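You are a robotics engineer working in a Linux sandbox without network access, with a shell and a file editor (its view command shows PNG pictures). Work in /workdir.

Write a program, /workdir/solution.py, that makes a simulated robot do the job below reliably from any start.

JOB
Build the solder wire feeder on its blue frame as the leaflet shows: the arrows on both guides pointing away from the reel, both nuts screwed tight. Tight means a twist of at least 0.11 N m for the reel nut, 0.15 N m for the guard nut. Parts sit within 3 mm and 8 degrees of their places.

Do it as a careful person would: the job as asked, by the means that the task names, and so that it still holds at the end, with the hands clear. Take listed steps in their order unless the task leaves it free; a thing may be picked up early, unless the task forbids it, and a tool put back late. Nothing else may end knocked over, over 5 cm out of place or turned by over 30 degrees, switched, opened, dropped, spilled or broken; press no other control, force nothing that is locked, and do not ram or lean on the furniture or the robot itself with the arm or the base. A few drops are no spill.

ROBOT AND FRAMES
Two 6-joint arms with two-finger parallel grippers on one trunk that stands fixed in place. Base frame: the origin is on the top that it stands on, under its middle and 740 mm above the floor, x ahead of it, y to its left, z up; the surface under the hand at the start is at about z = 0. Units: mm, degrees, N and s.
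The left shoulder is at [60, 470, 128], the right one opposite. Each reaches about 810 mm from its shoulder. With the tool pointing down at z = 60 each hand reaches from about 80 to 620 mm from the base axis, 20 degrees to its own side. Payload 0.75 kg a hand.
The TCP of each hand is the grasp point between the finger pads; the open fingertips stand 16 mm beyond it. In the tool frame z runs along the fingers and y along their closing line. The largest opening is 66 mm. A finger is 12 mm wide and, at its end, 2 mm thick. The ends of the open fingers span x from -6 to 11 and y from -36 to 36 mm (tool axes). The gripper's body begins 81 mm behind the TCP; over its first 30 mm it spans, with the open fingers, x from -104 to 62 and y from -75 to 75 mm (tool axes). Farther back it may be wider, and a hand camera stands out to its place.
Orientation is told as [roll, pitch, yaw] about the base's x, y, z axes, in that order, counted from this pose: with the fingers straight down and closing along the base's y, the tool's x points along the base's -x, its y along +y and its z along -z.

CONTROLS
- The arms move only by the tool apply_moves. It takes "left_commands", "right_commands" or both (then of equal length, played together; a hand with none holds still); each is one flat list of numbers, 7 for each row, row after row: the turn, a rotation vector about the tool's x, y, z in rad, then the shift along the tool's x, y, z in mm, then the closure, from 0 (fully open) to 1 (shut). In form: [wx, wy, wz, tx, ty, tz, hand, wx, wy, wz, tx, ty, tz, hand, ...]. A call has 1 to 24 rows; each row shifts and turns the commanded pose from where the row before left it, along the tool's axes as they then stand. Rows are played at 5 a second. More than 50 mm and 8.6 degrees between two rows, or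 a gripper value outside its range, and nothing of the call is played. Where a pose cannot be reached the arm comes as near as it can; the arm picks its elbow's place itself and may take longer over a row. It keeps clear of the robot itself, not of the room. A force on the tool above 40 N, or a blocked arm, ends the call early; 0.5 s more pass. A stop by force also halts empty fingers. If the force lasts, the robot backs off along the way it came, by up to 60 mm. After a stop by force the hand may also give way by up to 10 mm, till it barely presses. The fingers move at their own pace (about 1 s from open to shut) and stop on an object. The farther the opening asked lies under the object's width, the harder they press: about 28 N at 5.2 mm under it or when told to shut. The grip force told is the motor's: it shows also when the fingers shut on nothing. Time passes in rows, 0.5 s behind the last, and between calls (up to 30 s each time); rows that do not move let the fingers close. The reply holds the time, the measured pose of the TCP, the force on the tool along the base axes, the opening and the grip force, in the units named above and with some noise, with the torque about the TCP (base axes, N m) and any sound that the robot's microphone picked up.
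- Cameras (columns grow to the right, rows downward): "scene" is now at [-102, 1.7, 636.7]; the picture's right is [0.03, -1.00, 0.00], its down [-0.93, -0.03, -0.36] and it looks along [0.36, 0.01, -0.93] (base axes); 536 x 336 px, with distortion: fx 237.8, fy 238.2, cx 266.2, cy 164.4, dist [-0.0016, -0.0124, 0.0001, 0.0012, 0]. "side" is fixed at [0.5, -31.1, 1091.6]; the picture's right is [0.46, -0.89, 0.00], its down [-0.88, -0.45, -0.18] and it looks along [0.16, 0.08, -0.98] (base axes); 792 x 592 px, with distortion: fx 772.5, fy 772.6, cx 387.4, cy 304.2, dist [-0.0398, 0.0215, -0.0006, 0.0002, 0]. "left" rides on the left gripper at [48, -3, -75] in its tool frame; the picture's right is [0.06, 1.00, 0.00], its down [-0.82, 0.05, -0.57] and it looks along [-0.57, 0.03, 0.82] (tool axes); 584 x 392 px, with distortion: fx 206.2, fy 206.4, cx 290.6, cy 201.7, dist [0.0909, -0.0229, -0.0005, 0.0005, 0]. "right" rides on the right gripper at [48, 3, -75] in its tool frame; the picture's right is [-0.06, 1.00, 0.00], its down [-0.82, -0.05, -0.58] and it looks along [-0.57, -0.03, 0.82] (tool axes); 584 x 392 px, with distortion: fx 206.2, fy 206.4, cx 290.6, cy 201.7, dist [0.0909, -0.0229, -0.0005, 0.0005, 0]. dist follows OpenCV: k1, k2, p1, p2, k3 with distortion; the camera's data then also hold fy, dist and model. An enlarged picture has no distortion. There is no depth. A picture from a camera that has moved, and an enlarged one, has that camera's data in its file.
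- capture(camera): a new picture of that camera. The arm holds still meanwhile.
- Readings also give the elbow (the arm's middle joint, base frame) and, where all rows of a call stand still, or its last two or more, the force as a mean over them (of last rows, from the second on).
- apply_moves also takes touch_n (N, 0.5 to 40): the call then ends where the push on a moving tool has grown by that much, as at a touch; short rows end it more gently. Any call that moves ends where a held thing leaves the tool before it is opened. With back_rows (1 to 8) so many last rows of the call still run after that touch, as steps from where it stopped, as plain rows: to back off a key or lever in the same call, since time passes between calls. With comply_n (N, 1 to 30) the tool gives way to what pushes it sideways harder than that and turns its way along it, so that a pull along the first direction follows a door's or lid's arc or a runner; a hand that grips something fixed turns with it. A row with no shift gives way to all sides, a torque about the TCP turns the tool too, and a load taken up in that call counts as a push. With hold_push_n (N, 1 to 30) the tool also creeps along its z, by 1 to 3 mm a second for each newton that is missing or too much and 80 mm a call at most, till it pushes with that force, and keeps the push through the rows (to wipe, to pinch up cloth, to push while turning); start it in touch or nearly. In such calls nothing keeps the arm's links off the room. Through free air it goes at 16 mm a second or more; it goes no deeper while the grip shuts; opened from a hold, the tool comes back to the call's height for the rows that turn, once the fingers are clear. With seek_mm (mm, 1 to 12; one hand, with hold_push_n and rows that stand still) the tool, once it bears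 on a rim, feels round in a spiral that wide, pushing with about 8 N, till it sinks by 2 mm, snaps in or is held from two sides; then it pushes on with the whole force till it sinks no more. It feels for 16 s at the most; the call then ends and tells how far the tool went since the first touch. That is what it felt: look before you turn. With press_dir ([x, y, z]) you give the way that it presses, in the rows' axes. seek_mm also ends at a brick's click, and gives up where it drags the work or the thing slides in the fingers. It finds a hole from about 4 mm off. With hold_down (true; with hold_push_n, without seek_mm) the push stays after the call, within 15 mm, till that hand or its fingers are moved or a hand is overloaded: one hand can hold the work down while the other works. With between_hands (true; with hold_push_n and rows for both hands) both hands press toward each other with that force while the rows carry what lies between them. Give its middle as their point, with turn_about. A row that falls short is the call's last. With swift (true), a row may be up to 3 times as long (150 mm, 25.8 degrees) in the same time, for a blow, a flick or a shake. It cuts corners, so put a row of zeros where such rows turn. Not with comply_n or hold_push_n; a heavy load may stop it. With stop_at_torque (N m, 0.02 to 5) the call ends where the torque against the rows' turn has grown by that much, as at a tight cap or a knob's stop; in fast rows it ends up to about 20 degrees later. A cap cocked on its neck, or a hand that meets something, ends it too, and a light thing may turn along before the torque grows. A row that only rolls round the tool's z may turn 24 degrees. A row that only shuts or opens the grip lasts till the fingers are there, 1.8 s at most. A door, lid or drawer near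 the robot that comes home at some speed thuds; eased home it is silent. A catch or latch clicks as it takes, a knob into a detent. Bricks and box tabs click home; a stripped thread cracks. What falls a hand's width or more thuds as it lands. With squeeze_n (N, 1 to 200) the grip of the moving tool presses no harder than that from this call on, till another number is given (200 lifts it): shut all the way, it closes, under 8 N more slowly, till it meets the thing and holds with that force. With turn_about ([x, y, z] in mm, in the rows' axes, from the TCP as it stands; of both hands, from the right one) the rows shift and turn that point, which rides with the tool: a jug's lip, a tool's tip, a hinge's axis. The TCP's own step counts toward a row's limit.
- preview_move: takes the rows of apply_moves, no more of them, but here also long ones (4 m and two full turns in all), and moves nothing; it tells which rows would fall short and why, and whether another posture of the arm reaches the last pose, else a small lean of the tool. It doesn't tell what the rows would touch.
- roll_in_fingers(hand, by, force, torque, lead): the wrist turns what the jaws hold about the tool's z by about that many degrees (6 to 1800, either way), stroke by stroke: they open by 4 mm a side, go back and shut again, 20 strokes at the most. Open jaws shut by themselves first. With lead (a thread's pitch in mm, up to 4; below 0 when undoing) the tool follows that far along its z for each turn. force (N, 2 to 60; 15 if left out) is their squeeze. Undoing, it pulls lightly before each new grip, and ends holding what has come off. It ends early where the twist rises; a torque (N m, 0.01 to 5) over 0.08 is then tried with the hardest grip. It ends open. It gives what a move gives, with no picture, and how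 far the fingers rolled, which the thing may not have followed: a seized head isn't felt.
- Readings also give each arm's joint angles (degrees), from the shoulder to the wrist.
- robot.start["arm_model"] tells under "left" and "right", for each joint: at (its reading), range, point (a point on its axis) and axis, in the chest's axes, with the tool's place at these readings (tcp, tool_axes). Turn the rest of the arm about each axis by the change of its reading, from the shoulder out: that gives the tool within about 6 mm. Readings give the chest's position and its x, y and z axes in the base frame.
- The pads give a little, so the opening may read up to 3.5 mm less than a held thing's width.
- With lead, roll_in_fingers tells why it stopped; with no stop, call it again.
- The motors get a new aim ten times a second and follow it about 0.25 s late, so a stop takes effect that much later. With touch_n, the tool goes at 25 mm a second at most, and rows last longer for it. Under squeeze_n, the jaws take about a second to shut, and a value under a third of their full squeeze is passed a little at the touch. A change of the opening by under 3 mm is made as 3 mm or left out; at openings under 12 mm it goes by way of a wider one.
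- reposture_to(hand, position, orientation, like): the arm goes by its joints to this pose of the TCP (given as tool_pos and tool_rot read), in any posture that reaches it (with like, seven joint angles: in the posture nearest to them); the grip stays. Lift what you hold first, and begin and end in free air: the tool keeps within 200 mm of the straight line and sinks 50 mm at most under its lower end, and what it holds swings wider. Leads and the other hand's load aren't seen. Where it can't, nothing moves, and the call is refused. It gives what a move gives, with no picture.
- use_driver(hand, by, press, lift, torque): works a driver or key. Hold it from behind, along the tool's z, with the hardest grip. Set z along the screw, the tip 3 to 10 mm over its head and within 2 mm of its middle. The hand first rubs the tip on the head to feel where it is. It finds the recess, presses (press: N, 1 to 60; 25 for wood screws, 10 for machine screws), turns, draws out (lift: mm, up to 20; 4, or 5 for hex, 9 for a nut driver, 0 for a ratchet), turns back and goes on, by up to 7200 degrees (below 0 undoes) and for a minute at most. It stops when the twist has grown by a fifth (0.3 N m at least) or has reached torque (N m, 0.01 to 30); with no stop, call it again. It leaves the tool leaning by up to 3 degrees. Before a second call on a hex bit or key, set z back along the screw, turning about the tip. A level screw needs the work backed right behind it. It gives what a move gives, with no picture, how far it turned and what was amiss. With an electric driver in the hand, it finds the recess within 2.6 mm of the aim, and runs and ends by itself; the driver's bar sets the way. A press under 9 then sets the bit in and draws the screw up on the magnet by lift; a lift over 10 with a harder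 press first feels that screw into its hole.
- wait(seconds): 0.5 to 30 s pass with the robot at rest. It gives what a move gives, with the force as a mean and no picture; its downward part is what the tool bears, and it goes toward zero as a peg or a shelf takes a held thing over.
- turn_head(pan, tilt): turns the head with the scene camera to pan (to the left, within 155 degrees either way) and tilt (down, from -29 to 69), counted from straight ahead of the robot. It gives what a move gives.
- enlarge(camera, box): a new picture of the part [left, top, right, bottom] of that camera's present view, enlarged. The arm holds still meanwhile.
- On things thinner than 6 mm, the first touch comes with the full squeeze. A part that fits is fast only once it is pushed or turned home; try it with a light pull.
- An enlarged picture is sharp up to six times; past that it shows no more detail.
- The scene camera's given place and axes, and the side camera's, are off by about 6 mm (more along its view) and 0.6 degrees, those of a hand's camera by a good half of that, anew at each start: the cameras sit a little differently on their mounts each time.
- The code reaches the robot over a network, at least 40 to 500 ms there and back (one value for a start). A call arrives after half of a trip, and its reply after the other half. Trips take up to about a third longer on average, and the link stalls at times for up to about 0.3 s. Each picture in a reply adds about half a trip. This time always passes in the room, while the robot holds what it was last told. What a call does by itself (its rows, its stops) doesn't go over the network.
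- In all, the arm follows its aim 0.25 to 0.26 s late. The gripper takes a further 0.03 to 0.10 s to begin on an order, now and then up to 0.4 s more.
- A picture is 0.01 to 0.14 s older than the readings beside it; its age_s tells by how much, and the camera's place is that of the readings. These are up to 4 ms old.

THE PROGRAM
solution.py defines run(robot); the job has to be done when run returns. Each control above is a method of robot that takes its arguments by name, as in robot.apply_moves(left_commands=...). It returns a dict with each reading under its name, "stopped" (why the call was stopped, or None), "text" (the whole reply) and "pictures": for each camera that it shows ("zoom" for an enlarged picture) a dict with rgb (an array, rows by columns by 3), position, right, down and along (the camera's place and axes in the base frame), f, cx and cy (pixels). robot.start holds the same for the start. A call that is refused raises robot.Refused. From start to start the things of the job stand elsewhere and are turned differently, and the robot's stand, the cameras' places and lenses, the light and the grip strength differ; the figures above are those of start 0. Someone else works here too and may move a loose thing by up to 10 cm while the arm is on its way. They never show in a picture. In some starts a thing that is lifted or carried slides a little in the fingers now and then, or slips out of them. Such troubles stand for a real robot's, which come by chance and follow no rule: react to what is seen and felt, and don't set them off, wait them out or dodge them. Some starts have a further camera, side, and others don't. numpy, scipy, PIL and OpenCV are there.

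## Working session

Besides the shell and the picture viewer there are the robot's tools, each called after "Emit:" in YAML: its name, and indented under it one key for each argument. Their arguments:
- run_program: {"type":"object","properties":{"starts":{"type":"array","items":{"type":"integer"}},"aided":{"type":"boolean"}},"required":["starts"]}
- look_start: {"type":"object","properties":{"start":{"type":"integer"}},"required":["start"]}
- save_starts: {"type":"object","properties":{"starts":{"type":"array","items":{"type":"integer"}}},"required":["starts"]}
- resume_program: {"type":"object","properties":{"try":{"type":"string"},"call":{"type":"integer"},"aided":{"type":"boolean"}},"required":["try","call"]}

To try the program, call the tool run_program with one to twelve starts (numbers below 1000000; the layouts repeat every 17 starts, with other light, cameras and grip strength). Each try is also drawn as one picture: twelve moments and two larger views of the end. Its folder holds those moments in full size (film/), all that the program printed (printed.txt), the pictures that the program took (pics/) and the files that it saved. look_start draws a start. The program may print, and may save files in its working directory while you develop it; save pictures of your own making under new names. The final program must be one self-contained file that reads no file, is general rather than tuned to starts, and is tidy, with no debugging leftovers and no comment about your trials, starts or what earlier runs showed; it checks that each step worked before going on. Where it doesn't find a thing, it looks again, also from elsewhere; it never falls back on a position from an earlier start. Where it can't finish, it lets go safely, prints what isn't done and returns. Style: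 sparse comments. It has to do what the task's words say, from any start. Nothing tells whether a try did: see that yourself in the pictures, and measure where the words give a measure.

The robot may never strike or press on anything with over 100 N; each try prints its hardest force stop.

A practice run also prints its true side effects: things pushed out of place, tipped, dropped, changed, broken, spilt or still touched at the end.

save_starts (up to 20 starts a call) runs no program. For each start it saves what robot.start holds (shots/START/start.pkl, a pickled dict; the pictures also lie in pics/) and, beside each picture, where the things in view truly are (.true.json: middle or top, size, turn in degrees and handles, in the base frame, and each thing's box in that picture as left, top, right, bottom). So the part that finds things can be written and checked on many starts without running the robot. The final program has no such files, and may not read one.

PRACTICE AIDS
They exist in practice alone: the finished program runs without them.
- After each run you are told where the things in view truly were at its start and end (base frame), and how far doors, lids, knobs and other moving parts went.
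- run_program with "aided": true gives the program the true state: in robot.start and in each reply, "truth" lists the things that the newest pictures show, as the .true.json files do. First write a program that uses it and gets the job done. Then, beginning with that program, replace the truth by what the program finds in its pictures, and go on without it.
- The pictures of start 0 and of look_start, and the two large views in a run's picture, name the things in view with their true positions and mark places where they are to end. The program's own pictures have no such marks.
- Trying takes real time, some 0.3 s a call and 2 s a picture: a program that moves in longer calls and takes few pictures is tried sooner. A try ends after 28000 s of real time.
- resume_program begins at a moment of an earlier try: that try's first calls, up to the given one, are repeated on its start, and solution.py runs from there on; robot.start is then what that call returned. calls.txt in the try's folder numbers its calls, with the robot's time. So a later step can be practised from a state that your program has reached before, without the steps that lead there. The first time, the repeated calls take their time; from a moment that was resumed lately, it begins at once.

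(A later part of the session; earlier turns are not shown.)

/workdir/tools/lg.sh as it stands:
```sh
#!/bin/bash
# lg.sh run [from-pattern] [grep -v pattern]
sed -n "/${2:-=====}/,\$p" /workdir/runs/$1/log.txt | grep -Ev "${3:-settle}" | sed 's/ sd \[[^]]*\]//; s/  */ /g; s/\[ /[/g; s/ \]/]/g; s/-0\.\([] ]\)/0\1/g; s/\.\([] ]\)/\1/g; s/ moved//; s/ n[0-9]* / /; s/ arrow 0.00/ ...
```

Emit:
run_program:
  starts: [51,52,53,54,55,56,57,58,59,60,61,62]

```text
start 51: the program ran to its end; ended at 839 s after 579 calls; force stops 0; side effects: none; picture: runs/029_start51/film.png
truly, at the start (base frame, mm): feeder frame middle [161.0, 27.0, 46.0], turned -93.0 degrees; cork brake disc middle [319.0, 338.0, 6.0], turned 90.0 degrees; wire reel middle [107.0, 189.0, 18.0], turned 138.0 degrees; pinch lever middle [212.0, 419.0, 13.0], turned 114.0 degrees; drive roller middle [306.0, 23.0, 8.0], turned -45.0 degrees; pinch roller middle [98.0, -141.0, 8.0], turned 74.0 degrees; inlet guide middle [8.0, 132.0, 14.0], turned 153.0 degrees; outlet guide middle [219.0, -160.0, 14.0], turned -83.0 degrees; roller guard middle [307.0, -246.0, 7.0], turned -171.0 degrees; reel nut middle [187.0, 242.0, 10.0], turned 171.0 degrees; guard nut middle [42.0, -161.0, 10.0], turned -105.0 degrees; leaflet middle [473.0, 64.0, 133.0], turned -89.0 degrees; terminal block middle [519.0, -298.0, 13.0], turned -95.0 degrees
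truly, at the end (base frame, mm): feeder frame middle [161.0, 27.0, 46.0], turned -93.0 degrees; cork brake disc middle [319.0, 338.0, 6.0], turned 90.0 degrees; wire reel middle [107.0, 189.0, 18.0], turned 138.0 degrees; pinch lever middle [190.0, -13.0, 45.0], turned -94.0 degrees; drive roller middle [148.0, -6.0, 50.0], turned -34.0 degrees; pinch roller middle [174.0, -7.0, 50.0], turned 26.0 degrees; inlet guide middle [163.0, 31.0, 46.0], turned -93.0 degrees; outlet guide middle [159.0, -52.0, 46.0], turned -94.0 degrees; roller guard middle [148.0, -11.0, 68.0], turned -93.0 degrees; reel nut middle [187.0, 242.0, 10.0], turned 171.0 degrees; guard nut middle [91.0, -41.0, 13.0], turned -1.0 degrees; corner bracket middle [468.0, 504.0, 22.0], turned -92.0 degrees; corner bracket middle [467.0, 558.0, 22.0], turned -89.0 degrees; spare bracket bin middle [490.0, 560.0, 35.0], turned -88.0 degrees; corner bracket middle [467.0, 610.0, 22.0], turned -93.0 degrees; corner bracket middle [513.0, 510.0, 22.0], turned -85.0 degrees
Trying again: the pinch lever is not where it was
Trying again: the inlet guide slipped out of the fingers
Trying again: the guard nut slipped out of the fingers
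Stopped: the guard nut is nowhere in sight
Not done: guard nut, cork brake disc, wire reel, reel nut

start 52: the program ran to its end; ended at 1928 s after 1213 calls; force stops 0; side effects: none; picture: runs/029_start52/film.png
truly, at the start (base frame, mm): feeder frame middle [251.0, 66.0, 46.0], turned -7.0 degrees; cork brake disc middle [178.0, 256.0, 6.0], turned 2.0 degrees; wire reel middle [95.0, 289.0, 18.0], turned -152.0 degrees; pinch lever middle [304.0, 341.0, 13.0], turned -168.0 degrees; drive roller middle [292.0, 209.0, 8.0], turned -40.0 degrees; pinch roller middle [303.0, -337.0, 8.0], turned 40.0 degrees; inlet guide middle [206.0, -168.0, 14.0], turned -127.0 degrees; outlet guide middle [88.0, -63.0, 14.0], turned 166.0 degrees; roller guard middle [385.0, -95.0, 7.0], turned -33.0 degrees; reel nut middle [208.0, 429.0, 10.0], turned -85.0 degrees; guard nut middle [319.0, -256.0, 10.0], turned 140.0 degrees; leaflet middle [562.0, 85.0, 133.0], turned -88.0 degrees; terminal block middle [619.0, -298.0, 13.0], turned -95.0 degrees; corner bracket middle [568.0, 504.0, 22.0], turned -92.0 degrees; terminal block middle [622.0, -371.0, 13.0], turned -85.0 degrees
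truly, at the end (base frame, mm): feeder frame middle [301.0, 267.0, 46.0], turned 112.0 degrees; cork brake disc middle [112.0, 190.0, 6.0], turned -75.0 degrees; wire reel middle [95.0, 289.0, 18.0], turned -152.0 degrees; pinch lever middle [259.0, 291.0, 45.0], turned 112.0 degrees; drive roller middle [299.0, 303.0, 50.0], turned -68.0 degrees; pinch roller middle [275.0, 293.0, 50.0], turned 149.0 degrees; inlet guide middle [301.0, 262.0, 46.0], turned 112.0 degrees; outlet guide middle [269.0, 340.0, 46.0], turned 111.0 degrees; roller guard middle [298.0, 307.0, 69.0], turned 112.0 degrees; reel nut middle [208.0, 429.0, 10.0], turned -85.0 degrees; guard nut middle [330.0, 315.0, 85.0], turned -175.0 degrees
Trying again: the pinch roller slipped out of the fingers
Trying again: the drive roller slipped out of the fingers
Trying again: the drive roller slipped out of the fingers
Trying again: the drive roller slipped out of the fingers
Trying again: the guard nut slipped out of the fingers
Trying again: the cork brake disc slipped out of the fingers
Trying again: the frame is not in sight
Trying again: the frame is not in sight
Trying again: the frame is not in sight
Trying again: the frame is not in sight
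Trying again: the frame is not in sight
Trying again: the frame is not in sight
Trying again: the frame is not in sight
Stopped: the cork brake disc could not be fitted
Not done: cork brake disc, wire reel, reel nut

start 53: the program ran to its end; ended at 1472 s after 982 calls; force stops 0; side effects: none; picture: runs/029_start53/film.png
truly, at the start (base frame, mm): feeder frame middle [246.0, 39.0, 46.0], turned 3.0 degrees; cork brake disc middle [211.0, 292.0, 6.0], turned -97.0 degrees; wire reel middle [162.0, 162.0, 18.0], turned -127.0 degrees; pinch lever middle [202.0, 444.0, 13.0], turned 118.0 degrees; drive roller middle [219.0, -186.0, 8.0], turned -143.0 degrees; pinch roller middle [125.0, -58.0, 8.0], turned 104.0 degrees; inlet guide middle [69.0, -257.0, 14.0], turned -42.0 degrees; outlet guide middle [296.0, 276.0, 14.0], turned -27.0 degrees; roller guard middle [325.0, -99.0, 7.0], turned -66.0 degrees; reel nut middle [358.0, 252.0, 10.0], turned 75.0 degrees; guard nut middle [40.0, -196.0, 10.0], turned 24.0 degrees; corner bracket middle [518.0, 504.0, 22.0], turned -92.0 degrees; corner bracket middle [517.0, 558.0, 22.0], turned -89.0 degrees; spare bracket bin middle [540.0, 560.0, 35.0], turned -88.0 degrees; corner bracket middle [563.0, 510.0, 22.0], turned -85.0 degrees; corner bracket middle [517.0, 610.0, 22.0], turned -93.0 degrees
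truly, at the end (base frame, mm): feeder frame middle [246.0, 37.0, 46.0], turned 2.0 degrees; cork brake disc middle [179.0, 56.0, 38.0], turned 144.0 degrees; wire reel middle [179.0, 57.0, 61.0], turned 159.0 degrees; pinch lever middle [283.0, 68.0, 45.0], turned 2.0 degrees; drive roller middle [280.0, 26.0, 50.0], turned -119.0 degrees; pinch roller middle [280.0, 53.0, 50.0], turned 108.0 degrees; inlet guide middle [241.0, 38.0, 46.0], turned 2.0 degrees; outlet guide middle [325.0, 41.0, 46.0], turned 2.0 degrees; roller guard middle [284.0, 26.0, 69.0], turned 2.0 degrees; reel nut middle [179.0, 56.0, 89.0], turned -172.0 degrees; guard nut middle [281.0, -7.0, 85.0], turned -108.0 degrees; corner bracket middle [518.0, 504.0, 22.0], turned -92.0 degrees; corner bracket middle [517.0, 558.0, 22.0], turned -89.0 degrees; corner bracket middle [517.0, 610.0, 22.0], turned -93.0 degrees; spare bracket bin middle [540.0, 560.0, 35.0], turned -88.0 degrees
Trying again: the pinch roller slipped out of the fingers
Trying again: the drive roller slipped out of the fingers
Trying again: the roller guard slipped out of the fingers
Trying again: the guard nut slipped out of the fingers
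Trying again: the guard nut is not where it was
The feeder is built.

start 54: the program ran to its end; ended at 1365 s after 1122 calls; force stops 0; side effects: none; picture: runs/029_start54/film.png
truly, at the start (base frame, mm): feeder frame middle [310.0, -77.0, 46.0], turned -149.0 degrees; cork brake disc middle [201.0, 192.0, 6.0], turned 56.0 degrees; wire reel middle [290.0, 222.0, 18.0], turned 39.0 degrees; pinch lever middle [397.0, 289.0, 13.0], turned -126.0 degrees; drive roller middle [133.0, -342.0, 8.0], turned -80.0 degrees; pinch roller middle [381.0, -221.0, 8.0], turned 172.0 degrees; inlet guide middle [302.0, -343.0, 14.0], turned -89.0 degrees; outlet guide middle [114.0, -239.0, 14.0], turned 56.0 degrees; roller guard middle [422.0, -360.0, 7.0], turned 173.0 degrees; reel nut middle [88.0, 335.0, 10.0], turned 153.0 degrees; guard nut middle [246.0, -226.0, 10.0], turned -122.0 degrees; corner bracket middle [567.0, 458.0, 22.0], turned -89.0 degrees; corner bracket middle [567.0, 510.0, 22.0], turned -93.0 degrees; corner bracket middle [568.0, 405.0, 22.0], turned -92.0 degrees; spare bracket bin middle [590.0, 460.0, 35.0], turned -88.0 degrees; corner bracket middle [610.0, 462.0, 22.0], turned -85.0 degrees
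truly, at the end (base frame, mm): feeder frame middle [310.0, -79.0, 46.0], turned -150.0 degrees; cork brake disc middle [378.0, -65.0, 38.0], turned -65.0 degrees; wire reel middle [378.0, -65.0, 61.0], turned -22.0 degrees; pinch lever middle [292.0, -124.0, 45.0], turned -150.0 degrees; drive roller middle [275.0, -86.0, 50.0], turned -30.0 degrees; pinch roller middle [288.0, -109.0, 50.0], turned -177.0 degrees; inlet guide middle [315.0, -78.0, 46.0], turned -150.0 degrees; outlet guide middle [242.0, -120.0, 46.0], turned -150.0 degrees; roller guard middle [271.0, -88.0, 69.0], turned -150.0 degrees; reel nut middle [378.0, -65.0, 89.0], turned -117.0 degrees; guard nut middle [258.0, -57.0, 85.0], turned -87.0 degrees
Trying again: the pinch lever slipped out of the fingers
Trying again: the pinch roller slipped out of the fingers
Trying again: the drive roller slipped out of the fingers
Trying again: the inlet guide slipped out of the fingers
The feeder is built.

start 55: the program ran to its end; ended at 1124 s after 907 calls; force stops 0; side effects: none; picture: runs/029_start55/film.png
truly, at the start (base frame, mm): feeder frame middle [223.0, 63.0, 46.0], turned -88.0 degrees; cork brake disc middle [292.0, 290.0, 6.0], turned -116.0 degrees; wire reel middle [201.0, 221.0, 18.0], turned -24.0 degrees; pinch lever middle [373.0, 376.0, 13.0], turned 170.0 degrees; drive roller middle [356.0, -43.0, 8.0], turned -6.0 degrees; pinch roller middle [194.0, -189.0, 8.0], turned 84.0 degrees; inlet guide middle [269.0, 202.0, 14.0], turned -170.0 degrees; outlet guide middle [228.0, -116.0, 14.0], turned -12.0 degrees; roller guard middle [309.0, -196.0, 7.0], turned -80.0 degrees; reel nut middle [410.0, 177.0, 10.0], turned 13.0 degrees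; guard nut middle [329.0, 24.0, 10.0], turned 139.0 degrees; leaflet middle [557.0, 106.0, 133.0], turned -94.0 degrees; terminal block middle [619.0, -298.0, 13.0], turned -95.0 degrees
truly, at the end (base frame, mm): feeder frame middle [221.0, 62.0, 46.0], turned -88.0 degrees; cork brake disc middle [241.0, 129.0, 38.0], turned -11.0 degrees; wire reel middle [241.0, 129.0, 61.0], turned 99.0 degrees; pinch lever middle [253.0, 26.0, 45.0], turned -88.0 degrees; drive roller middle [211.0, 28.0, 50.0], turned 32.0 degrees; pinch roller middle [238.0, 29.0, 50.0], turned 40.0 degrees; inlet guide middle [223.0, 67.0, 46.0], turned -88.0 degrees; outlet guide middle [226.0, -17.0, 46.0], turned -88.0 degrees; roller guard middle [211.0, 24.0, 69.0], turned -88.0 degrees; reel nut middle [241.0, 129.0, 89.0], turned -120.0 degrees; guard nut middle [177.0, 26.0, 85.0], turned -143.0 degrees
Trying again: the pinch lever slipped out of the fingers
Trying again: the outlet guide slipped out of the fingers
Trying again: the guard nut slipped out of the fingers
Trying again: the cork brake disc slipped out of the fingers
The feeder is built.

start 56: the program ran to its end; ended at 681 s after 368 calls; force stops 0; side effects: none; picture: runs/029_start56/film.png
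truly, at the start (base frame, mm): feeder frame middle [181.0, 89.0, 46.0], turned 57.0 degrees; cork brake disc middle [365.0, 52.0, 6.0], turned -67.0 degrees; wire reel middle [326.0, 262.0, 18.0], turned 31.0 degrees; pinch lever middle [128.0, 334.0, 13.0], turned 172.0 degrees; drive roller middle [285.0, -227.0, 8.0], turned 145.0 degrees; pinch roller middle [313.0, -76.0, 8.0], turned -6.0 degrees; inlet guide middle [325.0, 160.0, 14.0], turned -65.0 degrees; outlet guide middle [422.0, -241.0, 14.0], turned 12.0 degrees; roller guard middle [181.0, -194.0, 7.0], turned 118.0 degrees; reel nut middle [307.0, 409.0, 10.0], turned 88.0 degrees; guard nut middle [397.0, -103.0, 10.0], turned 36.0 degrees; leaflet middle [563.0, 29.0, 133.0], turned -93.0 degrees; corner bracket middle [568.0, 504.0, 22.0], turned -92.0 degrees; terminal block middle [619.0, -298.0, 13.0], turned -95.0 degrees
truly, at the end (base frame, mm): feeder frame middle [181.0, 89.0, 46.0], turned 57.0 degrees; cork brake disc middle [365.0, 52.0, 6.0], turned -67.0 degrees; wire reel middle [326.0, 262.0, 18.0], turned 31.0 degrees; pinch lever middle [176.0, 137.0, 45.0], turned 58.0 degrees; drive roller middle [285.0, -227.0, 8.0], turned 145.0 degrees; pinch roller middle [291.0, -56.0, 8.0], turned -5.0 degrees; inlet guide middle [325.0, 160.0, 14.0], turned -65.0 degrees; outlet guide middle [422.0, -241.0, 14.0], turned 12.0 degrees; roller guard middle [181.0, -194.0, 7.0], turned 118.0 degrees; reel nut middle [307.0, 409.0, 10.0], turned 88.0 degrees; guard nut middle [397.0, -103.0, 10.0], turned 36.0 degrees
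Trying again: the pinch lever slipped out of the fingers
Trying again: the pinch roller slipped out of the fingers
Stopped: the pinch roller is nowhere in sight
Not done: pinch roller, drive roller, inlet guide, outlet guide, roller guard, guard nut, cork brake disc, wire reel, reel nut

start 57: the program ran to its end; ended at 1387 s after 1179 calls; force stops 0; side effects: none; picture: runs/029_start57/film.png
truly, at the start (base frame, mm): feeder frame middle [240.0, 59.0, 46.0], turned 90.0 degrees; cork brake disc middle [235.0, 348.0, 6.0], turned -158.0 degrees; wire reel middle [209.0, 253.0, 18.0], turned 100.0 degrees; pinch lever middle [378.0, 394.0, 13.0], turned 57.0 degrees; drive roller middle [51.0, -223.0, 8.0], turned -89.0 degrees; pinch roller middle [299.0, -227.0, 8.0], turned 170.0 degrees; inlet guide middle [352.0, 121.0, 14.0], turned 109.0 degrees; outlet guide middle [215.0, -155.0, 14.0], turned 175.0 degrees; roller guard middle [421.0, -269.0, 7.0], turned -119.0 degrees; reel nut middle [141.0, 59.0, 10.0], turned -21.0 degrees; guard nut middle [346.0, -158.0, 10.0], turned 161.0 degrees; leaflet middle [575.0, 78.0, 133.0], turned -88.0 degrees; terminal block middle [619.0, -348.0, 13.0], turned -95.0 degrees
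truly, at the end (base frame, mm): feeder frame middle [237.0, 62.0, 46.0], turned 89.0 degrees; cork brake disc middle [214.0, -4.0, 38.0], turned -175.0 degrees; wire reel middle [214.0, -4.0, 61.0], turned 49.0 degrees; pinch lever middle [207.0, 100.0, 45.0], turned 88.0 degrees; drive roller middle [249.0, 95.0, 50.0], turned -91.0 degrees; pinch roller middle [223.0, 96.0, 50.0], turned 56.0 degrees; inlet guide middle [235.0, 57.0, 46.0], turned 89.0 degrees; outlet guide middle [237.0, 141.0, 46.0], turned 89.0 degrees; roller guard middle [250.0, 100.0, 69.0], turned 89.0 degrees; reel nut middle [214.0, -4.0, 89.0], turned -123.0 degrees; guard nut middle [283.0, 95.0, 85.0], turned -168.0 degrees
Trying again: the pinch roller slipped out of the fingers
Trying again: the drive roller is not where it was
Trying again: the drive roller slipped out of the fingers
Trying again: the inlet guide slipped out of the fingers
Trying again: the guard nut slipped out of the fingers
Trying again: the wire reel slipped out of the fingers
Trying again: the reel nut is not where it was
The feeder is built.

start 58: the program ran to its end; ended at 1278 s after 1086 calls; force stops 0; side effects: none; picture: runs/029_start58/film.png
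truly, at the start (base frame, mm): feeder frame middle [280.0, -31.0, 46.0], turned 85.0 degrees; cork brake disc middle [78.0, 299.0, 6.0], turned 142.0 degrees; wire reel middle [91.0, 51.0, 18.0], turned 3.0 degrees; pinch lever middle [377.0, 320.0, 13.0], turned 59.0 degrees; drive roller middle [120.0, -172.0, 8.0], turned 111.0 degrees; pinch roller middle [139.0, -71.0, 8.0], turned -16.0 degrees; inlet guide middle [265.0, 129.0, 14.0], turned 104.0 degrees; outlet guide middle [292.0, -238.0, 14.0], turned -33.0 degrees; roller guard middle [362.0, -356.0, 7.0], turned -172.0 degrees; reel nut middle [178.0, 185.0, 10.0], turned 32.0 degrees; guard nut middle [197.0, -250.0, 10.0], turned 84.0 degrees; corner bracket middle [517.0, 458.0, 22.0], turned -89.0 degrees; corner bracket middle [517.0, 510.0, 22.0], turned -93.0 degrees; corner bracket middle [518.0, 404.0, 22.0], turned -92.0 degrees; spare bracket bin middle [540.0, 460.0, 35.0], turned -88.0 degrees; corner bracket middle [560.0, 462.0, 22.0], turned -85.0 degrees
truly, at the end (base frame, mm): feeder frame middle [280.0, -32.0, 46.0], turned 84.0 degrees; cork brake disc middle [251.0, -95.0, 38.0], turned -107.0 degrees; wire reel middle [251.0, -95.0, 61.0], turned -6.0 degrees; pinch lever middle [253.0, 10.0, 45.0], turned 84.0 degrees; drive roller middle [294.0, 1.0, 50.0], turned 24.0 degrees; pinch roller middle [267.0, 5.0, 50.0], turned 39.0 degrees; inlet guide middle [277.0, -37.0, 46.0], turned 84.0 degrees; outlet guide middle [286.0, 48.0, 46.0], turned 84.0 degrees; roller guard middle [295.0, 5.0, 69.0], turned 84.0 degrees; reel nut middle [251.0, -95.0, 89.0], turned 27.0 degrees; guard nut middle [328.0, -2.0, 85.0], turned -165.0 degrees; corner bracket middle [517.0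, 458.0, 22.0], turned -89.0 degrees; corner bracket middle [517.0, 510.0, 22.0], turned -93.0 degrees; corner bracket middle [518.0, 404.0, 22.0], turned -92.0 degrees; spare bracket bin middle [540.0, 460.0, 35.0], turned -88.0 degrees; corner bracket middle [560.0, 462.0, 22.0], turned -85.0 degrees
Trying again: the outlet guide slipped out of the fingers
Trying again: the guard nut slipped out of the fingers
Trying again: the cork brake disc slipped out of the fingers
Trying again: the wire reel slipped out of the fingers
The feeder is built.

start 59: the program ran to its end; ended at 2217 s after 1584 calls; force stops 0; side effects: none; picture: runs/029_start59/film.png
truly, at the start (base frame, mm): feeder frame middle [223.0, 86.0, 46.0], turned 71.0 degrees; cork brake disc middle [18.0, 296.0, 6.0], turned -83.0 degrees; wire reel middle [369.0, 234.0, 18.0], turned -103.0 degrees; pinch lever middle [214.0, 529.0, 13.0], turned 154.0 degrees; drive roller middle [299.0, -161.0, 8.0], turned 89.0 degrees; pinch roller middle [387.0, -47.0, 8.0], turned 26.0 degrees; inlet guide middle [324.0, -262.0, 14.0], turned -140.0 degrees; outlet guide middle [103.0, -122.0, 14.0], turned 120.0 degrees; roller guard middle [434.0, -196.0, 7.0], turned -20.0 degrees; reel nut middle [254.0, 300.0, 10.0], turned -56.0 degrees; guard nut middle [45.0, -243.0, 10.0], turned 46.0 degrees; leaflet middle [569.0, 137.0, 133.0], turned -94.0 degrees; terminal block middle [619.0, -298.0, 13.0], turned -95.0 degrees; terminal block middle [622.0, -371.0, 13.0], turned -85.0 degrees; terminal block middle [617.0, -439.0, 13.0], turned -91.0 degrees
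truly, at the end (base frame, mm): feeder frame middle [223.0, 85.0, 46.0], turned 71.0 degrees; cork brake disc middle [180.0, 30.0, 38.0], turned -102.0 degrees; wire reel middle [180.0, 31.0, 61.0], turned -138.0 degrees; pinch lever middle [207.0, 132.0, 45.0], turned 71.0 degrees; drive roller middle [245.0, 114.0, 50.0], turned 71.0 degrees; pinch roller middle [220.0, 123.0, 50.0], turned 82.0 degrees; inlet guide middle [219.0, 81.0, 46.0], turned 71.0 degrees; outlet guide middle [247.0, 161.0, 46.0], turned 71.0 degrees; roller guard middle [247.0, 118.0, 69.0], turned 71.0 degrees; reel nut middle [253.0, 189.0, 10.0], turned -133.0 degrees; guard nut middle [277.0, 103.0, 85.0], turned 77.0 degrees
Trying again: the pinch lever slipped out of the fingers
Trying again: the inlet guide slipped out of the fingers
Trying again: the roller guard slipped out of the fingers
Trying again: the guard nut slipped out of the fingers
Trying again: the reel nut slipped out of the fingers
Trying again: the reel nut is not where it was
Trying again: the reel nut is not where it was
Stopped: the reel nut is nowhere in sight
Not done: reel nut

start 60: the program ran to its end; ended at 1174 s after 972 calls; force stops 0; side effects: none; picture: runs/029_start60/film.png
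truly, at the start (base frame, mm): feeder frame middle [172.0, -13.0, 46.0], turned 2.0 degrees; cork brake disc middle [375.0, -6.0, 6.0], turned -163.0 degrees; wire reel middle [298.0, 190.0, 18.0], turned -75.0 degrees; pinch lever middle [191.0, 131.0, 13.0], turned 105.0 degrees; drive roller middle [278.0, -330.0, 8.0], turned -47.0 degrees; pinch roller middle [343.0, -173.0, 8.0], turned 86.0 degrees; inlet guide middle [408.0, 87.0, 14.0], turned 149.0 degrees; outlet guide middle [58.0, -189.0, 14.0], turned 92.0 degrees; roller guard middle [257.0, -178.0, 7.0], turned -177.0 degrees; reel nut middle [207.0, 316.0, 10.0], turned -159.0 degrees; guard nut middle [226.0, -376.0, 10.0], turned -109.0 degrees; leaflet middle [555.0, -39.0, 133.0], turned -91.0 degrees; terminal block middle [619.0, -398.0, 13.0], turned -95.0 degrees; terminal block middle [622.0, -471.0, 13.0], turned -85.0 degrees; terminal block middle [617.0, -539.0, 13.0], turned -91.0 degrees
truly, at the end (base frame, mm): feeder frame middle [171.0, -11.0, 46.0], turned 1.0 degrees; cork brake disc middle [104.0, 10.0, 38.0], turned -115.0 degrees; wire reel middle [104.0, 10.0, 61.0], turned -117.0 degrees; pinch lever middle [209.0, 21.0, 45.0], turned 1.0 degrees; drive roller middle [205.0, -22.0, 50.0], turned 1.0 degrees; pinch roller middle [205.0, 5.0, 50.0], turned 98.0 degrees; inlet guide middle [166.0, -9.0, 46.0], turned 1.0 degrees; outlet guide middle [250.0, -8.0, 46.0], turned 1.0 degrees; roller guard middle [209.0, -22.0, 69.0], turned 1.0 degrees; reel nut middle [104.0, 10.0, 89.0], turned 113.0 degrees; guard nut middle [205.0, -55.0, 85.0], turned 172.0 degrees; corner bracket middle [567.0, 458.0, 22.0], turned -89.0 degrees; corner bracket middle [567.0, 510.0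, 22.0], turned -93.0 degrees
Trying again: the pinch roller is not where it was
Trying again: the pinch roller slipped out of the fingers
Trying again: the inlet guide slipped out of the fingers
Trying again: the wire reel slipped out of the fingers
The feeder is built.

start 61: the program ran to its end; ended at 1243 s after 982 calls; force stops 0; side effects: none; picture: runs/029_start61/film.png
truly, at the start (base frame, mm): feeder frame middle [193.0, 83.0, 46.0], turned 166.0 degrees; cork brake disc middle [378.0, 88.0, 6.0], turned 17.0 degrees; wire reel middle [388.0, 279.0, 18.0], turned 125.0 degrees; pinch lever middle [206.0, 428.0, 13.0], turned 102.0 degrees; drive roller middle [374.0, 192.0, 8.0], turned 4.0 degrees; pinch roller middle [328.0, -86.0, 8.0], turned 175.0 degrees; inlet guide middle [262.0, -92.0, 14.0], turned -75.0 degrees; outlet guide middle [197.0, -43.0, 14.0], turned -127.0 degrees; roller guard middle [324.0, -228.0, 7.0], turned -137.0 degrees; reel nut middle [224.0, 243.0, 10.0], turned -100.0 degrees; guard nut middle [404.0, 1.0, 10.0], turned -153.0 degrees; leaflet middle [565.0, 135.0, 133.0], turned -86.0 degrees
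truly, at the end (base frame, mm): feeder frame middle [193.0, 84.0, 46.0], turned 166.0 degrees; cork brake disc middle [252.0, 47.0, 38.0], turned 3.0 degrees; wire reel middle [252.0, 47.0, 61.0], turned 154.0 degrees; pinch lever middle [149.0, 64.0, 45.0], turned 166.0 degrees; drive roller middle [163.0, 103.0, 50.0], turned -14.0 degrees; pinch roller middle [157.0, 77.0, 50.0], turned 157.0 degrees; inlet guide middle [198.0, 81.0, 46.0], turned 166.0 degrees; outlet guide middle [116.0, 102.0, 46.0], turned 166.0 degrees; roller guard middle [159.0, 105.0, 69.0], turned 166.0 degrees; reel nut middle [252.0, 47.0, 89.0], turned -113.0 degrees; guard nut middle [171.0, 136.0, 85.0], turned -94.0 degrees; corner bracket middle [568.0, 505.0, 22.0], turned -92.0 degrees
Trying again: the pinch lever slipped out of the fingers
Trying again: the pinch roller is not where it was
Trying again: the pinch roller slipped out of the fingers
Trying again: the roller guard slipped out of the fingers
Trying again: the wire reel slipped out of the fingers
The feeder is built.

start 62: the program ran to its end; ended at 1250 s after 1021 calls; force stops 0; side effects: none; picture: runs/029_start62/film.png
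truly, at the start (base frame, mm): feeder frame middle [199.0, 65.0, 46.0], turned -99.0 degrees; cork brake disc middle [367.0, 303.0, 6.0], turned 164.0 degrees; wire reel middle [133.0, 247.0, 18.0], turned 125.0 degrees; pinch lever middle [265.0, 389.0, 13.0], turned 47.0 degrees; drive roller middle [258.0, -158.0, 8.0], turned 149.0 degrees; pinch roller middle [250.0, -287.0, 8.0], turned 77.0 degrees; inlet guide middle [31.0, -235.0, 14.0], turned 45.0 degrees; outlet guide middle [205.0, -199.0, 14.0], turned 97.0 degrees; roller guard middle [391.0, -287.0, 7.0], turned 119.0 degrees; reel nut middle [340.0, 214.0, 10.0], turned -158.0 degrees; guard nut middle [41.0, -162.0, 10.0], turned -81.0 degrees; corner bracket middle [567.0, 458.0, 22.0], turned -89.0 degrees; corner bracket middle [567.0, 510.0, 22.0], turned -93.0 degrees; corner bracket middle [568.0, 405.0, 22.0], turned -92.0 degrees; spare bracket bin middle [590.0, 460.0, 35.0], turned -88.0 degrees; corner bracket middle [610.0, 462.0, 22.0], turned -85.0 degrees
truly, at the end (base frame, mm): feeder frame middle [197.0, 66.0, 46.0], turned -98.0 degrees; cork brake disc middle [229.0, 128.0, 38.0], turned -96.0 degrees; wire reel middle [229.0, 127.0, 61.0], turned 6.0 degrees; pinch lever middle [222.0, 24.0, 45.0], turned -99.0 degrees; drive roller middle [181.0, 33.0, 50.0], turned -158.0 degrees; pinch roller middle [208.0, 30.0, 50.0], turned 37.0 degrees; inlet guide middle [200.0, 70.0, 46.0], turned -98.0 degrees; outlet guide middle [188.0, -14.0, 46.0], turned -98.0 degrees; roller guard middle [180.0, 30.0, 69.0], turned -98.0 degrees; reel nut middle [229.0, 128.0, 89.0], turned -151.0 degrees; guard nut middle [148.0, 38.0, 85.0], turned -111.0 degrees
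Trying again: the drive roller slipped out of the fingers
Trying again: the roller guard slipped out of the fingers
Trying again: the cork brake disc slipped out of the fingers
Trying again: the wire reel slipped out of the fingers
The feeder is built.
```

```bash
cd /workdir; W=170 tools/lg.sh 029_start52 "===== cork" "settle|centre|parked" | head -90
```

```text
[718 1048] ===== cork brake disc
[732 1059] unseen []
[734 1059] plan left w42 lean 0>0 tilt 0>0 cost 9.8 q6 [35, -143] 
[736 1069] spot [array([-0., -2., -3])]
[738 1071] refine 0.68 [-1.1 -0.2 3 0 -0.4 0] z 0.2
[740 1073] refine 0.67 [0 0.1 0.2 0.1 -0.3 0] z 0.4
[743 1078] gripped gap 41.1 of 42, [1.1 -0.9 8.8]
[745 1079] held 0.76 [-0.8 0.1 0 0.2 -1.1 0] gap 41.1
[748 1087] held 0.80 [0 0 0.4 -0.2 0 0] gap 40.0
[749 1087] frame 0.63/0.55 [0 -0.7 0.9 -0.4 -0.6 0.2]
[751 1089] held 0.80 [0 0 0.1 -0.1 -0.2 0] gap 40.0
[752 1089] frame 0.66/0.56 [0 -0.2 0.8 -0.2 -0.4 -0.1]
[754 1091] held 0.81 [0 0 0 0 0 0] gap 40.0
[755 1091] frame 0.68/0.53 [-0.2 -0.2 -0.2 0 0 0]
[757 1094] sink 8.4 -> 2.4 F [0 -0.1 0.5]
[758 1095] sink 2.4 -> -1.9 F [-1 -0.9 1.4]
[758 1095] in [0.7 0.2 52 0.2 0.1 -0.1] F [-1 -0.9 1.4]
[759 1095] held 0.82 [0 0 0 0 -0.1 0] gap 40.0
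[760 1097] sink 51.9 -> 45.0 F [1.1 -1.6 1.8]
[761 1098] INJECT drop cork brake disc [188 94 74] frame [-66 22 42]
[763 1101] TROUBLE the cork brake disc slipped out of the fingers
[777 1111] unseen ['cork brake disc']
[786 1131] study [168 -544 10] 0.27 at [164 -550 19] tilt 62
[796 1157] study [224 -544 10] 0.15 at [238 -556 17] tilt 44
[806 1184] study [282 -544 10] 0.15 at [307 -558 13] tilt 29
[821 1222] study [468 -526 10] 0.16 at [471 -557 17] tilt 40
[830 1246] study [196 -528 10] 0.22 at [191 -548 18] tilt 51
[845 1283] study [378 -528 10] 0.17 at [376 -548 16] tilt 30
[860 1315] study [630 -220 10] 0.00 at [630 -222 7] tilt 8
[869 1338] study [494 -522 10] 0.18 at [486 -554 17] tilt 112
[883 1374] study [404 536 10] 0.46 at [371 472 33] tilt 135
[893 1399] study [290 488 10] 0.19 at [241 455 26] tilt 110
[903 1426] study [338 498 10] 1.10 at [369 470 37] tilt 178
[905 1426] plan left w42 lean 2>0 tilt 2>0 cost 8.8 q6 [36, -143] 
[908 1439] refine 0.74 [0.4 -0.8 0.4 0.4 0.1 0] z 32.2
[911 1442] refine 0.71 [-0.1 0.1 -0.2 0 -0.4 0] z 32.0
[914 1447] gripped gap 40.6 of 42, [-1.2 0 3.3]
[916 1448] held 0.72 [0 0.1 0.3 0.1 -0.1 0] gap 40.6
[919 1457] held 0.78 [1.1 0 -0.7 0.3 1.3 0] gap 40.0
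[920 1457] frame 0.00/0.00 [0.2 1.2 -0.1 0 0 0.9]
[920 1457] TROUBLE the frame is not in sight
[923 1466] held 0.73 [-0.1 0.1 0.1 -0.2 0 0] gap 40.0
[925 1468] sink 7.6 -> 0.9 F [0.1 -0.2 4.3]
[926 1470] sink 0.9 -> 0.3 F [0.2 4.6 15]
[926 1470] put down [0.3 1.6 0.3 0.4 0.1 -0.1] [0.2 4.6 15]
[928 1472] released z 19.1 F [-0.9 0.9 0.8]
[942 1480] unseen []
[951 1504] study [112 190 10] 1.05 at [112 190 6] tilt 0
[953 1504] plan left w42 lean 0>0 tilt 0>0 cost 9.7 q6 [-9, -143] 
[955 1516] spot [array([-0., -1., -2])]
[957 1519] refine 0.67 [-0.7 -0.2 3 -0.1 -0.5 0] z 0.7
[959 1520] refine 0.64 [0.3 -0.3 0 0 -0.5 0] z 0.7
[962 1525] gripped gap 40.3 of 42, [-0.3 -0.7 3.6]
[964 1526] held 0.73 [-0.2 0 -0.3 -0.2 -0.6 0] gap 40.3
[966 1532] held 0.80 [0 0 -0.1 0.1 0 0] gap 40.3
[967 1532] frame 0.00/0.00 [0.3 2.4 0 0.1 0 1.4]
[967 1532] TROUBLE the frame is not in sight
[970 1540] held 0.74 [0 0 0 -0.1 0.1 0] gap 40.3
[972 1543] sink 7.1 -> 0.9 F [-0.1 -0.7 1.7]
[973 1544] sink 0.9 -> 0.4 F [-2.2 2.9 13.1]
[973 1544] put down [0.2 -1 0.4 -0.2 0 -0.6] [-2.2 2.9 13.1]
[975 1546] released z 19.4 F [-0.8 0.4 -0.3]
[989 1554] unseen []
[998 1578] study [108 190 10] 1.05 at [109 190 6] tilt 0
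[1000 1578] plan left w42 lean 0>0 tilt 0>0 cost 9.6 q6 [-5, -143] 
[1002 1591] spot [array([-0., -1., -2])]
[1004 1593] refine 0.66 [-0.8 -0.4 3.3 -0.1 -0.4 0] z 0.9
[1006 1595] refine 0.61 [0.1 -0.2 -0.1 0.1 -0.5 0] z 0.8
[1009 1600] gripped gap 40.3 of 42, [1.2 0.7 8.1]
[1011 1601] held 0.72 [-0.9 0.1 -0.3 -0.2 -1.4 0] gap 40.3
[1013 1606] held 0.79 [0 0 -0.1 0.1 0.1 0] gap 40.3
[1014 1606] frame 0.00/0.00 [0.5 2.1 0 0 0 0.9]
[1014 1606] TROUBLE the frame is not in sight
[1017 1615] held 0.73 [-0.1 0 0.1 -0.1 0 0] gap 40.3
[1019 1618] sink 7.9 -> 1.1 F [-0.8 -0.3 3.2]
[1020 1619] sink 1.1 -> 0.1 F [-0.4 1.3 16.4]
[1020 1619] put down [1.1 0.4 0.1 0 -0.6 0] [-0.4 1.3 16.4]
[1022 1621] released z 19.1 F [0.3 -2.2 -0.4]
[1036 1628] unseen []
[1045 1653] study [110 188 10] 1.05 at [110 188 6] tilt 0
[1047 1653] plan left w42 lean 0>0 tilt 0>0 cost 9.8 q6 [-9, -143] 
[1049 1666] spot [array([0., -1., -2])]
[1051 1668] refine 0.66 [-0.8 -0.3 3.1 -0.1 -0.4 0] z 0.6
[1053 1670] refine 0.63 [0.2 -0.1 0 0 -0.5 0] z 0.6
[1056 1675] gripped gap 40.0 of 42, [-1.3 0.9 3.4]
[1058 1676] held 0.73 [0.2 0 0 -0.2 -0.6 0] gap 40.0
[1060 1681] held 0.80 [0 0 0 0 0 0] gap 40.0
[1061 1681] frame 0.00/0.00 [-0.6 1.5 0.5 0 0 0.8]
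[1061 1681] TROUBLE the frame is not in sight
[1064 1690] held 0.73 [0 0 0 -0.1 0.1 0] gap 40.0
```

```bash
cd /workdir; W=170 tools/lg.sh 029_start51 "===== guard nut" "settle|centre|parked" | head -60; echo; W=170 tools/lg.sh 029_start56 "===== pinch roller" "settle|centre|parked" | head -60; echo;  W=170 tools/lg.sh 029_start59 "===== reel nut" "settle|centre|parked" | head -70
```

```text
[424 543] ===== guard nut
[437 551] unseen []
[439 551] plan right w25.4 lean 0>0 tilt 0>0 cost 9.8 q6 [-56, -63] 
[441 563] spot [array([2., 6., -3])]
[443 565] refine 0.63 [-1.7 0.1 2.3 0 0.2 0] z -0.9
[445 567] refine 0.60 [-0.5 0 -0.1 -0.1 0.2 0] z -1.0
[448 570] gripped gap 24.1 of 25.4, [0.1 -0.7 3]
[450 571] held 0.56 [-0.5 0.2 -1.8 0.3 0 0] gap 24.1
[451 575] INJECT drop guard nut [97 -49 149] frame [82 -58 117]
[453 579] TROUBLE the guard nut slipped out of the fingers
[466 586] unseen ['guard nut']
[475 606] study [90 -42 10] 0.51 at [90 -36 11] tilt 91
[484 628] study [188 -60 46] 0.32 at [188 -53 45] tilt 80
[494 652] study [506 -432 10] 0.07 at [521 -436 5] tilt 172
[506 680] study [157 -61 46] 0.35 at [191 -49 43] tilt 59
[517 705] study [197 -28 46] 0.23 at [191 -47 40] tilt 57
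[530 736] study [192 33 46] 0.33 at [191 29 44] tilt 74
[553 778] study [656 -244 10] 0.07 at [644 -245 25] tilt 59
[562 796] study [656 -286 10] 0.03 at [653 -287 12] tilt 30
[571 816] study [656 -370 10] 0.03 at [661 -377 14] tilt 51

[185 285] ===== pinch roller
[198 294] unseen []
[200 294] plan right w26 lean 0>0 tilt 0>0 cost 20.1 q6 [-21, 3] to [260 -20]
[202 318] spot [array([4., 4., 0])]
[204 320] refine 0.75 [0.2 0.5 -0.5 0 0.1 0] z -0.3
[208 324] refine 0.75 [0 0.1 0.2 0 0.1 0] z -0.1
[211 328] gripped gap 24.3 of 26, [0.4 1.8 6]
[213 329] held 0.79 [-0.2 0.2 -0.1 -0.1 0.2 0] gap 24.3
[214 331] INJECT drop pinch roller [294 -55 41] frame [-59 -170 10]
[216 334] TROUBLE the pinch roller slipped out of the fingers
[229 340] survey pinch roller 1.06 [291 -59 0] 0
[229 340] survey drive roller 0.85 [284 -230 0] 17
[229 340] unseen []
[238 371] study [282 -58 10] 0.37 at [295 -56 8] tilt 131
[249 399] study [532 460 10] 0.35 at [533 470 20] tilt 90
[259 424] study [558 570 10] 0.27 at [544 565 16] tilt 98
[274 462] study [552 596 10] 0.23 at [543 596 17] tilt 85
[289 496] study [634 452 10] 0.20 at [629 462 30] tilt 84
[298 515] study [668 506 10] 0.29 at [692 503 19] tilt 56
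[311 542] study [636 -266 10] 0.32 at [632 -277 12] tilt 57
[324 574] study [538 504 10] 0.34 at [550 504 13] tilt 90
[333 598] study [518 620 10] 0.29 at [532 624 17] tilt 98
[355 644] study [550 546 10] 0.33 at [549 546 12] tilt 95
[364 665] study [626 674 10] 0.25 at [626 655 43] tilt 83

[1048 1131] ===== reel nut
[1061 1138] unseen []
[1063 1138] plan left w33.4 lean 0>0 tilt 0>0 cost 9.1 q6 [24, -52] 
[1065 1143] spot [array([3., -4., -6])]
[1067 1144] refine 0.61 [-1.7 0.9 3.5 0.1 -0.2 0] z -2.3
[1069 1146] refine 0.59 [0.2 0 1.3 0.2 -0.2 0] z -0.9
[1073 1150] gripped gap 32.1 of 33.4, [2.4 -1.8 -0.8]
[1075 1151] held 0.63 [0.1 0.1 0 0.2 -0.1 0] gap 32.1
[1076 1153] INJECT drop reel nut [263 196 125] frame [115 8 93]
[1078 1155] TROUBLE the reel nut slipped out of the fingers
[1091 1160] survey reel nut 1.01 [262 191 0] -0
[1091 1160] unseen []
[1100 1177] study [249 189 46] 0.50 at [263 190 12] tilt 2
[1110 1201] study [202 170 10] 0.40 at [249 199 35] tilt 76
[1120 1226] study [188 134 10] 0.01 at [188 135 13] tilt 63
[1131 1250] study [264 194 10] 0.54 at [263 189 12] tilt 2
[1142 1273] study [624 -276 10] 0.04 at [622 -286 14] tilt 90
[1151 1289] study [724 -396 10] 0.55 at [760 -412 58] tilt 117
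[1164 1316] study [303 102 46] -0.01 at [305 111 15] tilt 64
[1174 1338] study [190 50 46] 0.47 at [226 85 45] tilt 50
[1184 1363] study [205 19 46] 0.01 at [162 12 16] tilt 52
[1195 1387] study [292 140 46] 0.66 at [264 189 17] tilt 77
[1197 1387] plan left w33.4 lean 23>40 tilt 77>60 cost 102.7 q6 [-91, 119] to [110 120]
[1200 1407] refine 0.24 [0 -1 -5.4 0.9 6.2 0] z 12.7
[1200 1407] TROUBLE the reel nut is not where it was
[1213 1414] unseen []
[1222 1431] study [249 189 46] 0.50 at [263 189 12] tilt 2
[1232 1454] study [200 166 10] -0.17 at [208 152 18] tilt 111
[1242 1478] study [188 134 10] 0.01 at [187 138 13] tilt 69
[1253 1502] study [264 194 10] 0.52 at [263 189 12] tilt 2
[1264 1524] study [622 -276 10] 0.08 at [619 -285 24] tilt 98
[1273 1541] study [728 -392 10] 0.53 at [788 -412 21] tilt 137
[1286 1568] study [301 96 46] -0.17 at [299 105 11] tilt 114
[1296 1590] study [190 48 46] 0.43 at [229 78 49] tilt 81
[1307 1614] study [294 140 46] 0.64 at [264 188 17] tilt 76
[1309 1614] plan left w33.4 lean 25>40 tilt 76>60 cost 105.9 q6 [-92, 119] to [110 120]
[1312 1632] refine 0.22 [1.4 -0.3 -4.3 4.2 7.6 0] z 11.6
[1312 1632] TROUBLE the reel nut is not where it was
[1325 1639] unseen []
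[1334 1656] study [249 189 46] 0.51 at [263 189 12] tilt 2
[1344 1680] study [200 166 10] -0.55 at [211 148 3] tilt 74
[1354 1703] study [188 134 10] -0.03 at [194 132 26] tilt 63
[1365 1727] study [264 194 10] 0.55 at [263 190 12] tilt 2
[1376 1749] study [618 -274 10] 0.09 at [619 -286 21] tilt 96
[1385 1772] study [496 -524 10] -0.54 at [484 -553 -6] tilt 175
[1398 1801] study [301 99 46] -0.01 at [305 95 25] tilt 65
[1408 1823] study [188 50 46] 0.44 at [235 84 46] tilt 95
[1419 1847] study [295 139 46] 0.36 at [275 191 28] tilt 104
[1429 1870] study [602 640 10] 0.29 at [580 611 33] tilt 89
[1445 1906] study [-56 -44 10] 0.51 at [-17 -22 49] tilt 70
[1458 1934] study [108 380 10] 0.24 at [99 382 14] tilt 60
[1467 1960] study [229 154 46] 0.09 at [191 135 14] tilt 54
[1482 1996] study [284 60 10] 0.06 at [301 90 35] tilt 107
[1492 2016] study [644 652 10] 0.34 at [630 619 18] tilt 70
[1507 2050] study [195 141 46] 0.04 at [185 140 14] tilt 77
[1518 2076] study [-56 36 10] 0.26 at [-32 8 18] tilt 64
[1530 2106] study [186 -6 10] -0.07 at [163 13 12] tilt 96
[1541 2124] study [694 -228 10] 0.38 at [761 -252 27] tilt 117
[1550 2138] study [698 -360 10] 0.08 at [724 -320 42] tilt 17
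[1559 2152] study [692 -268 10] 0.30 at [744 -278 47] tilt 45
[1572 2181] study [268 88 46] 0.56 at [228 80 46] tilt 80
[1582 2204] study [226 51 46] 0.44 at [225 79 57] tilt 72
```

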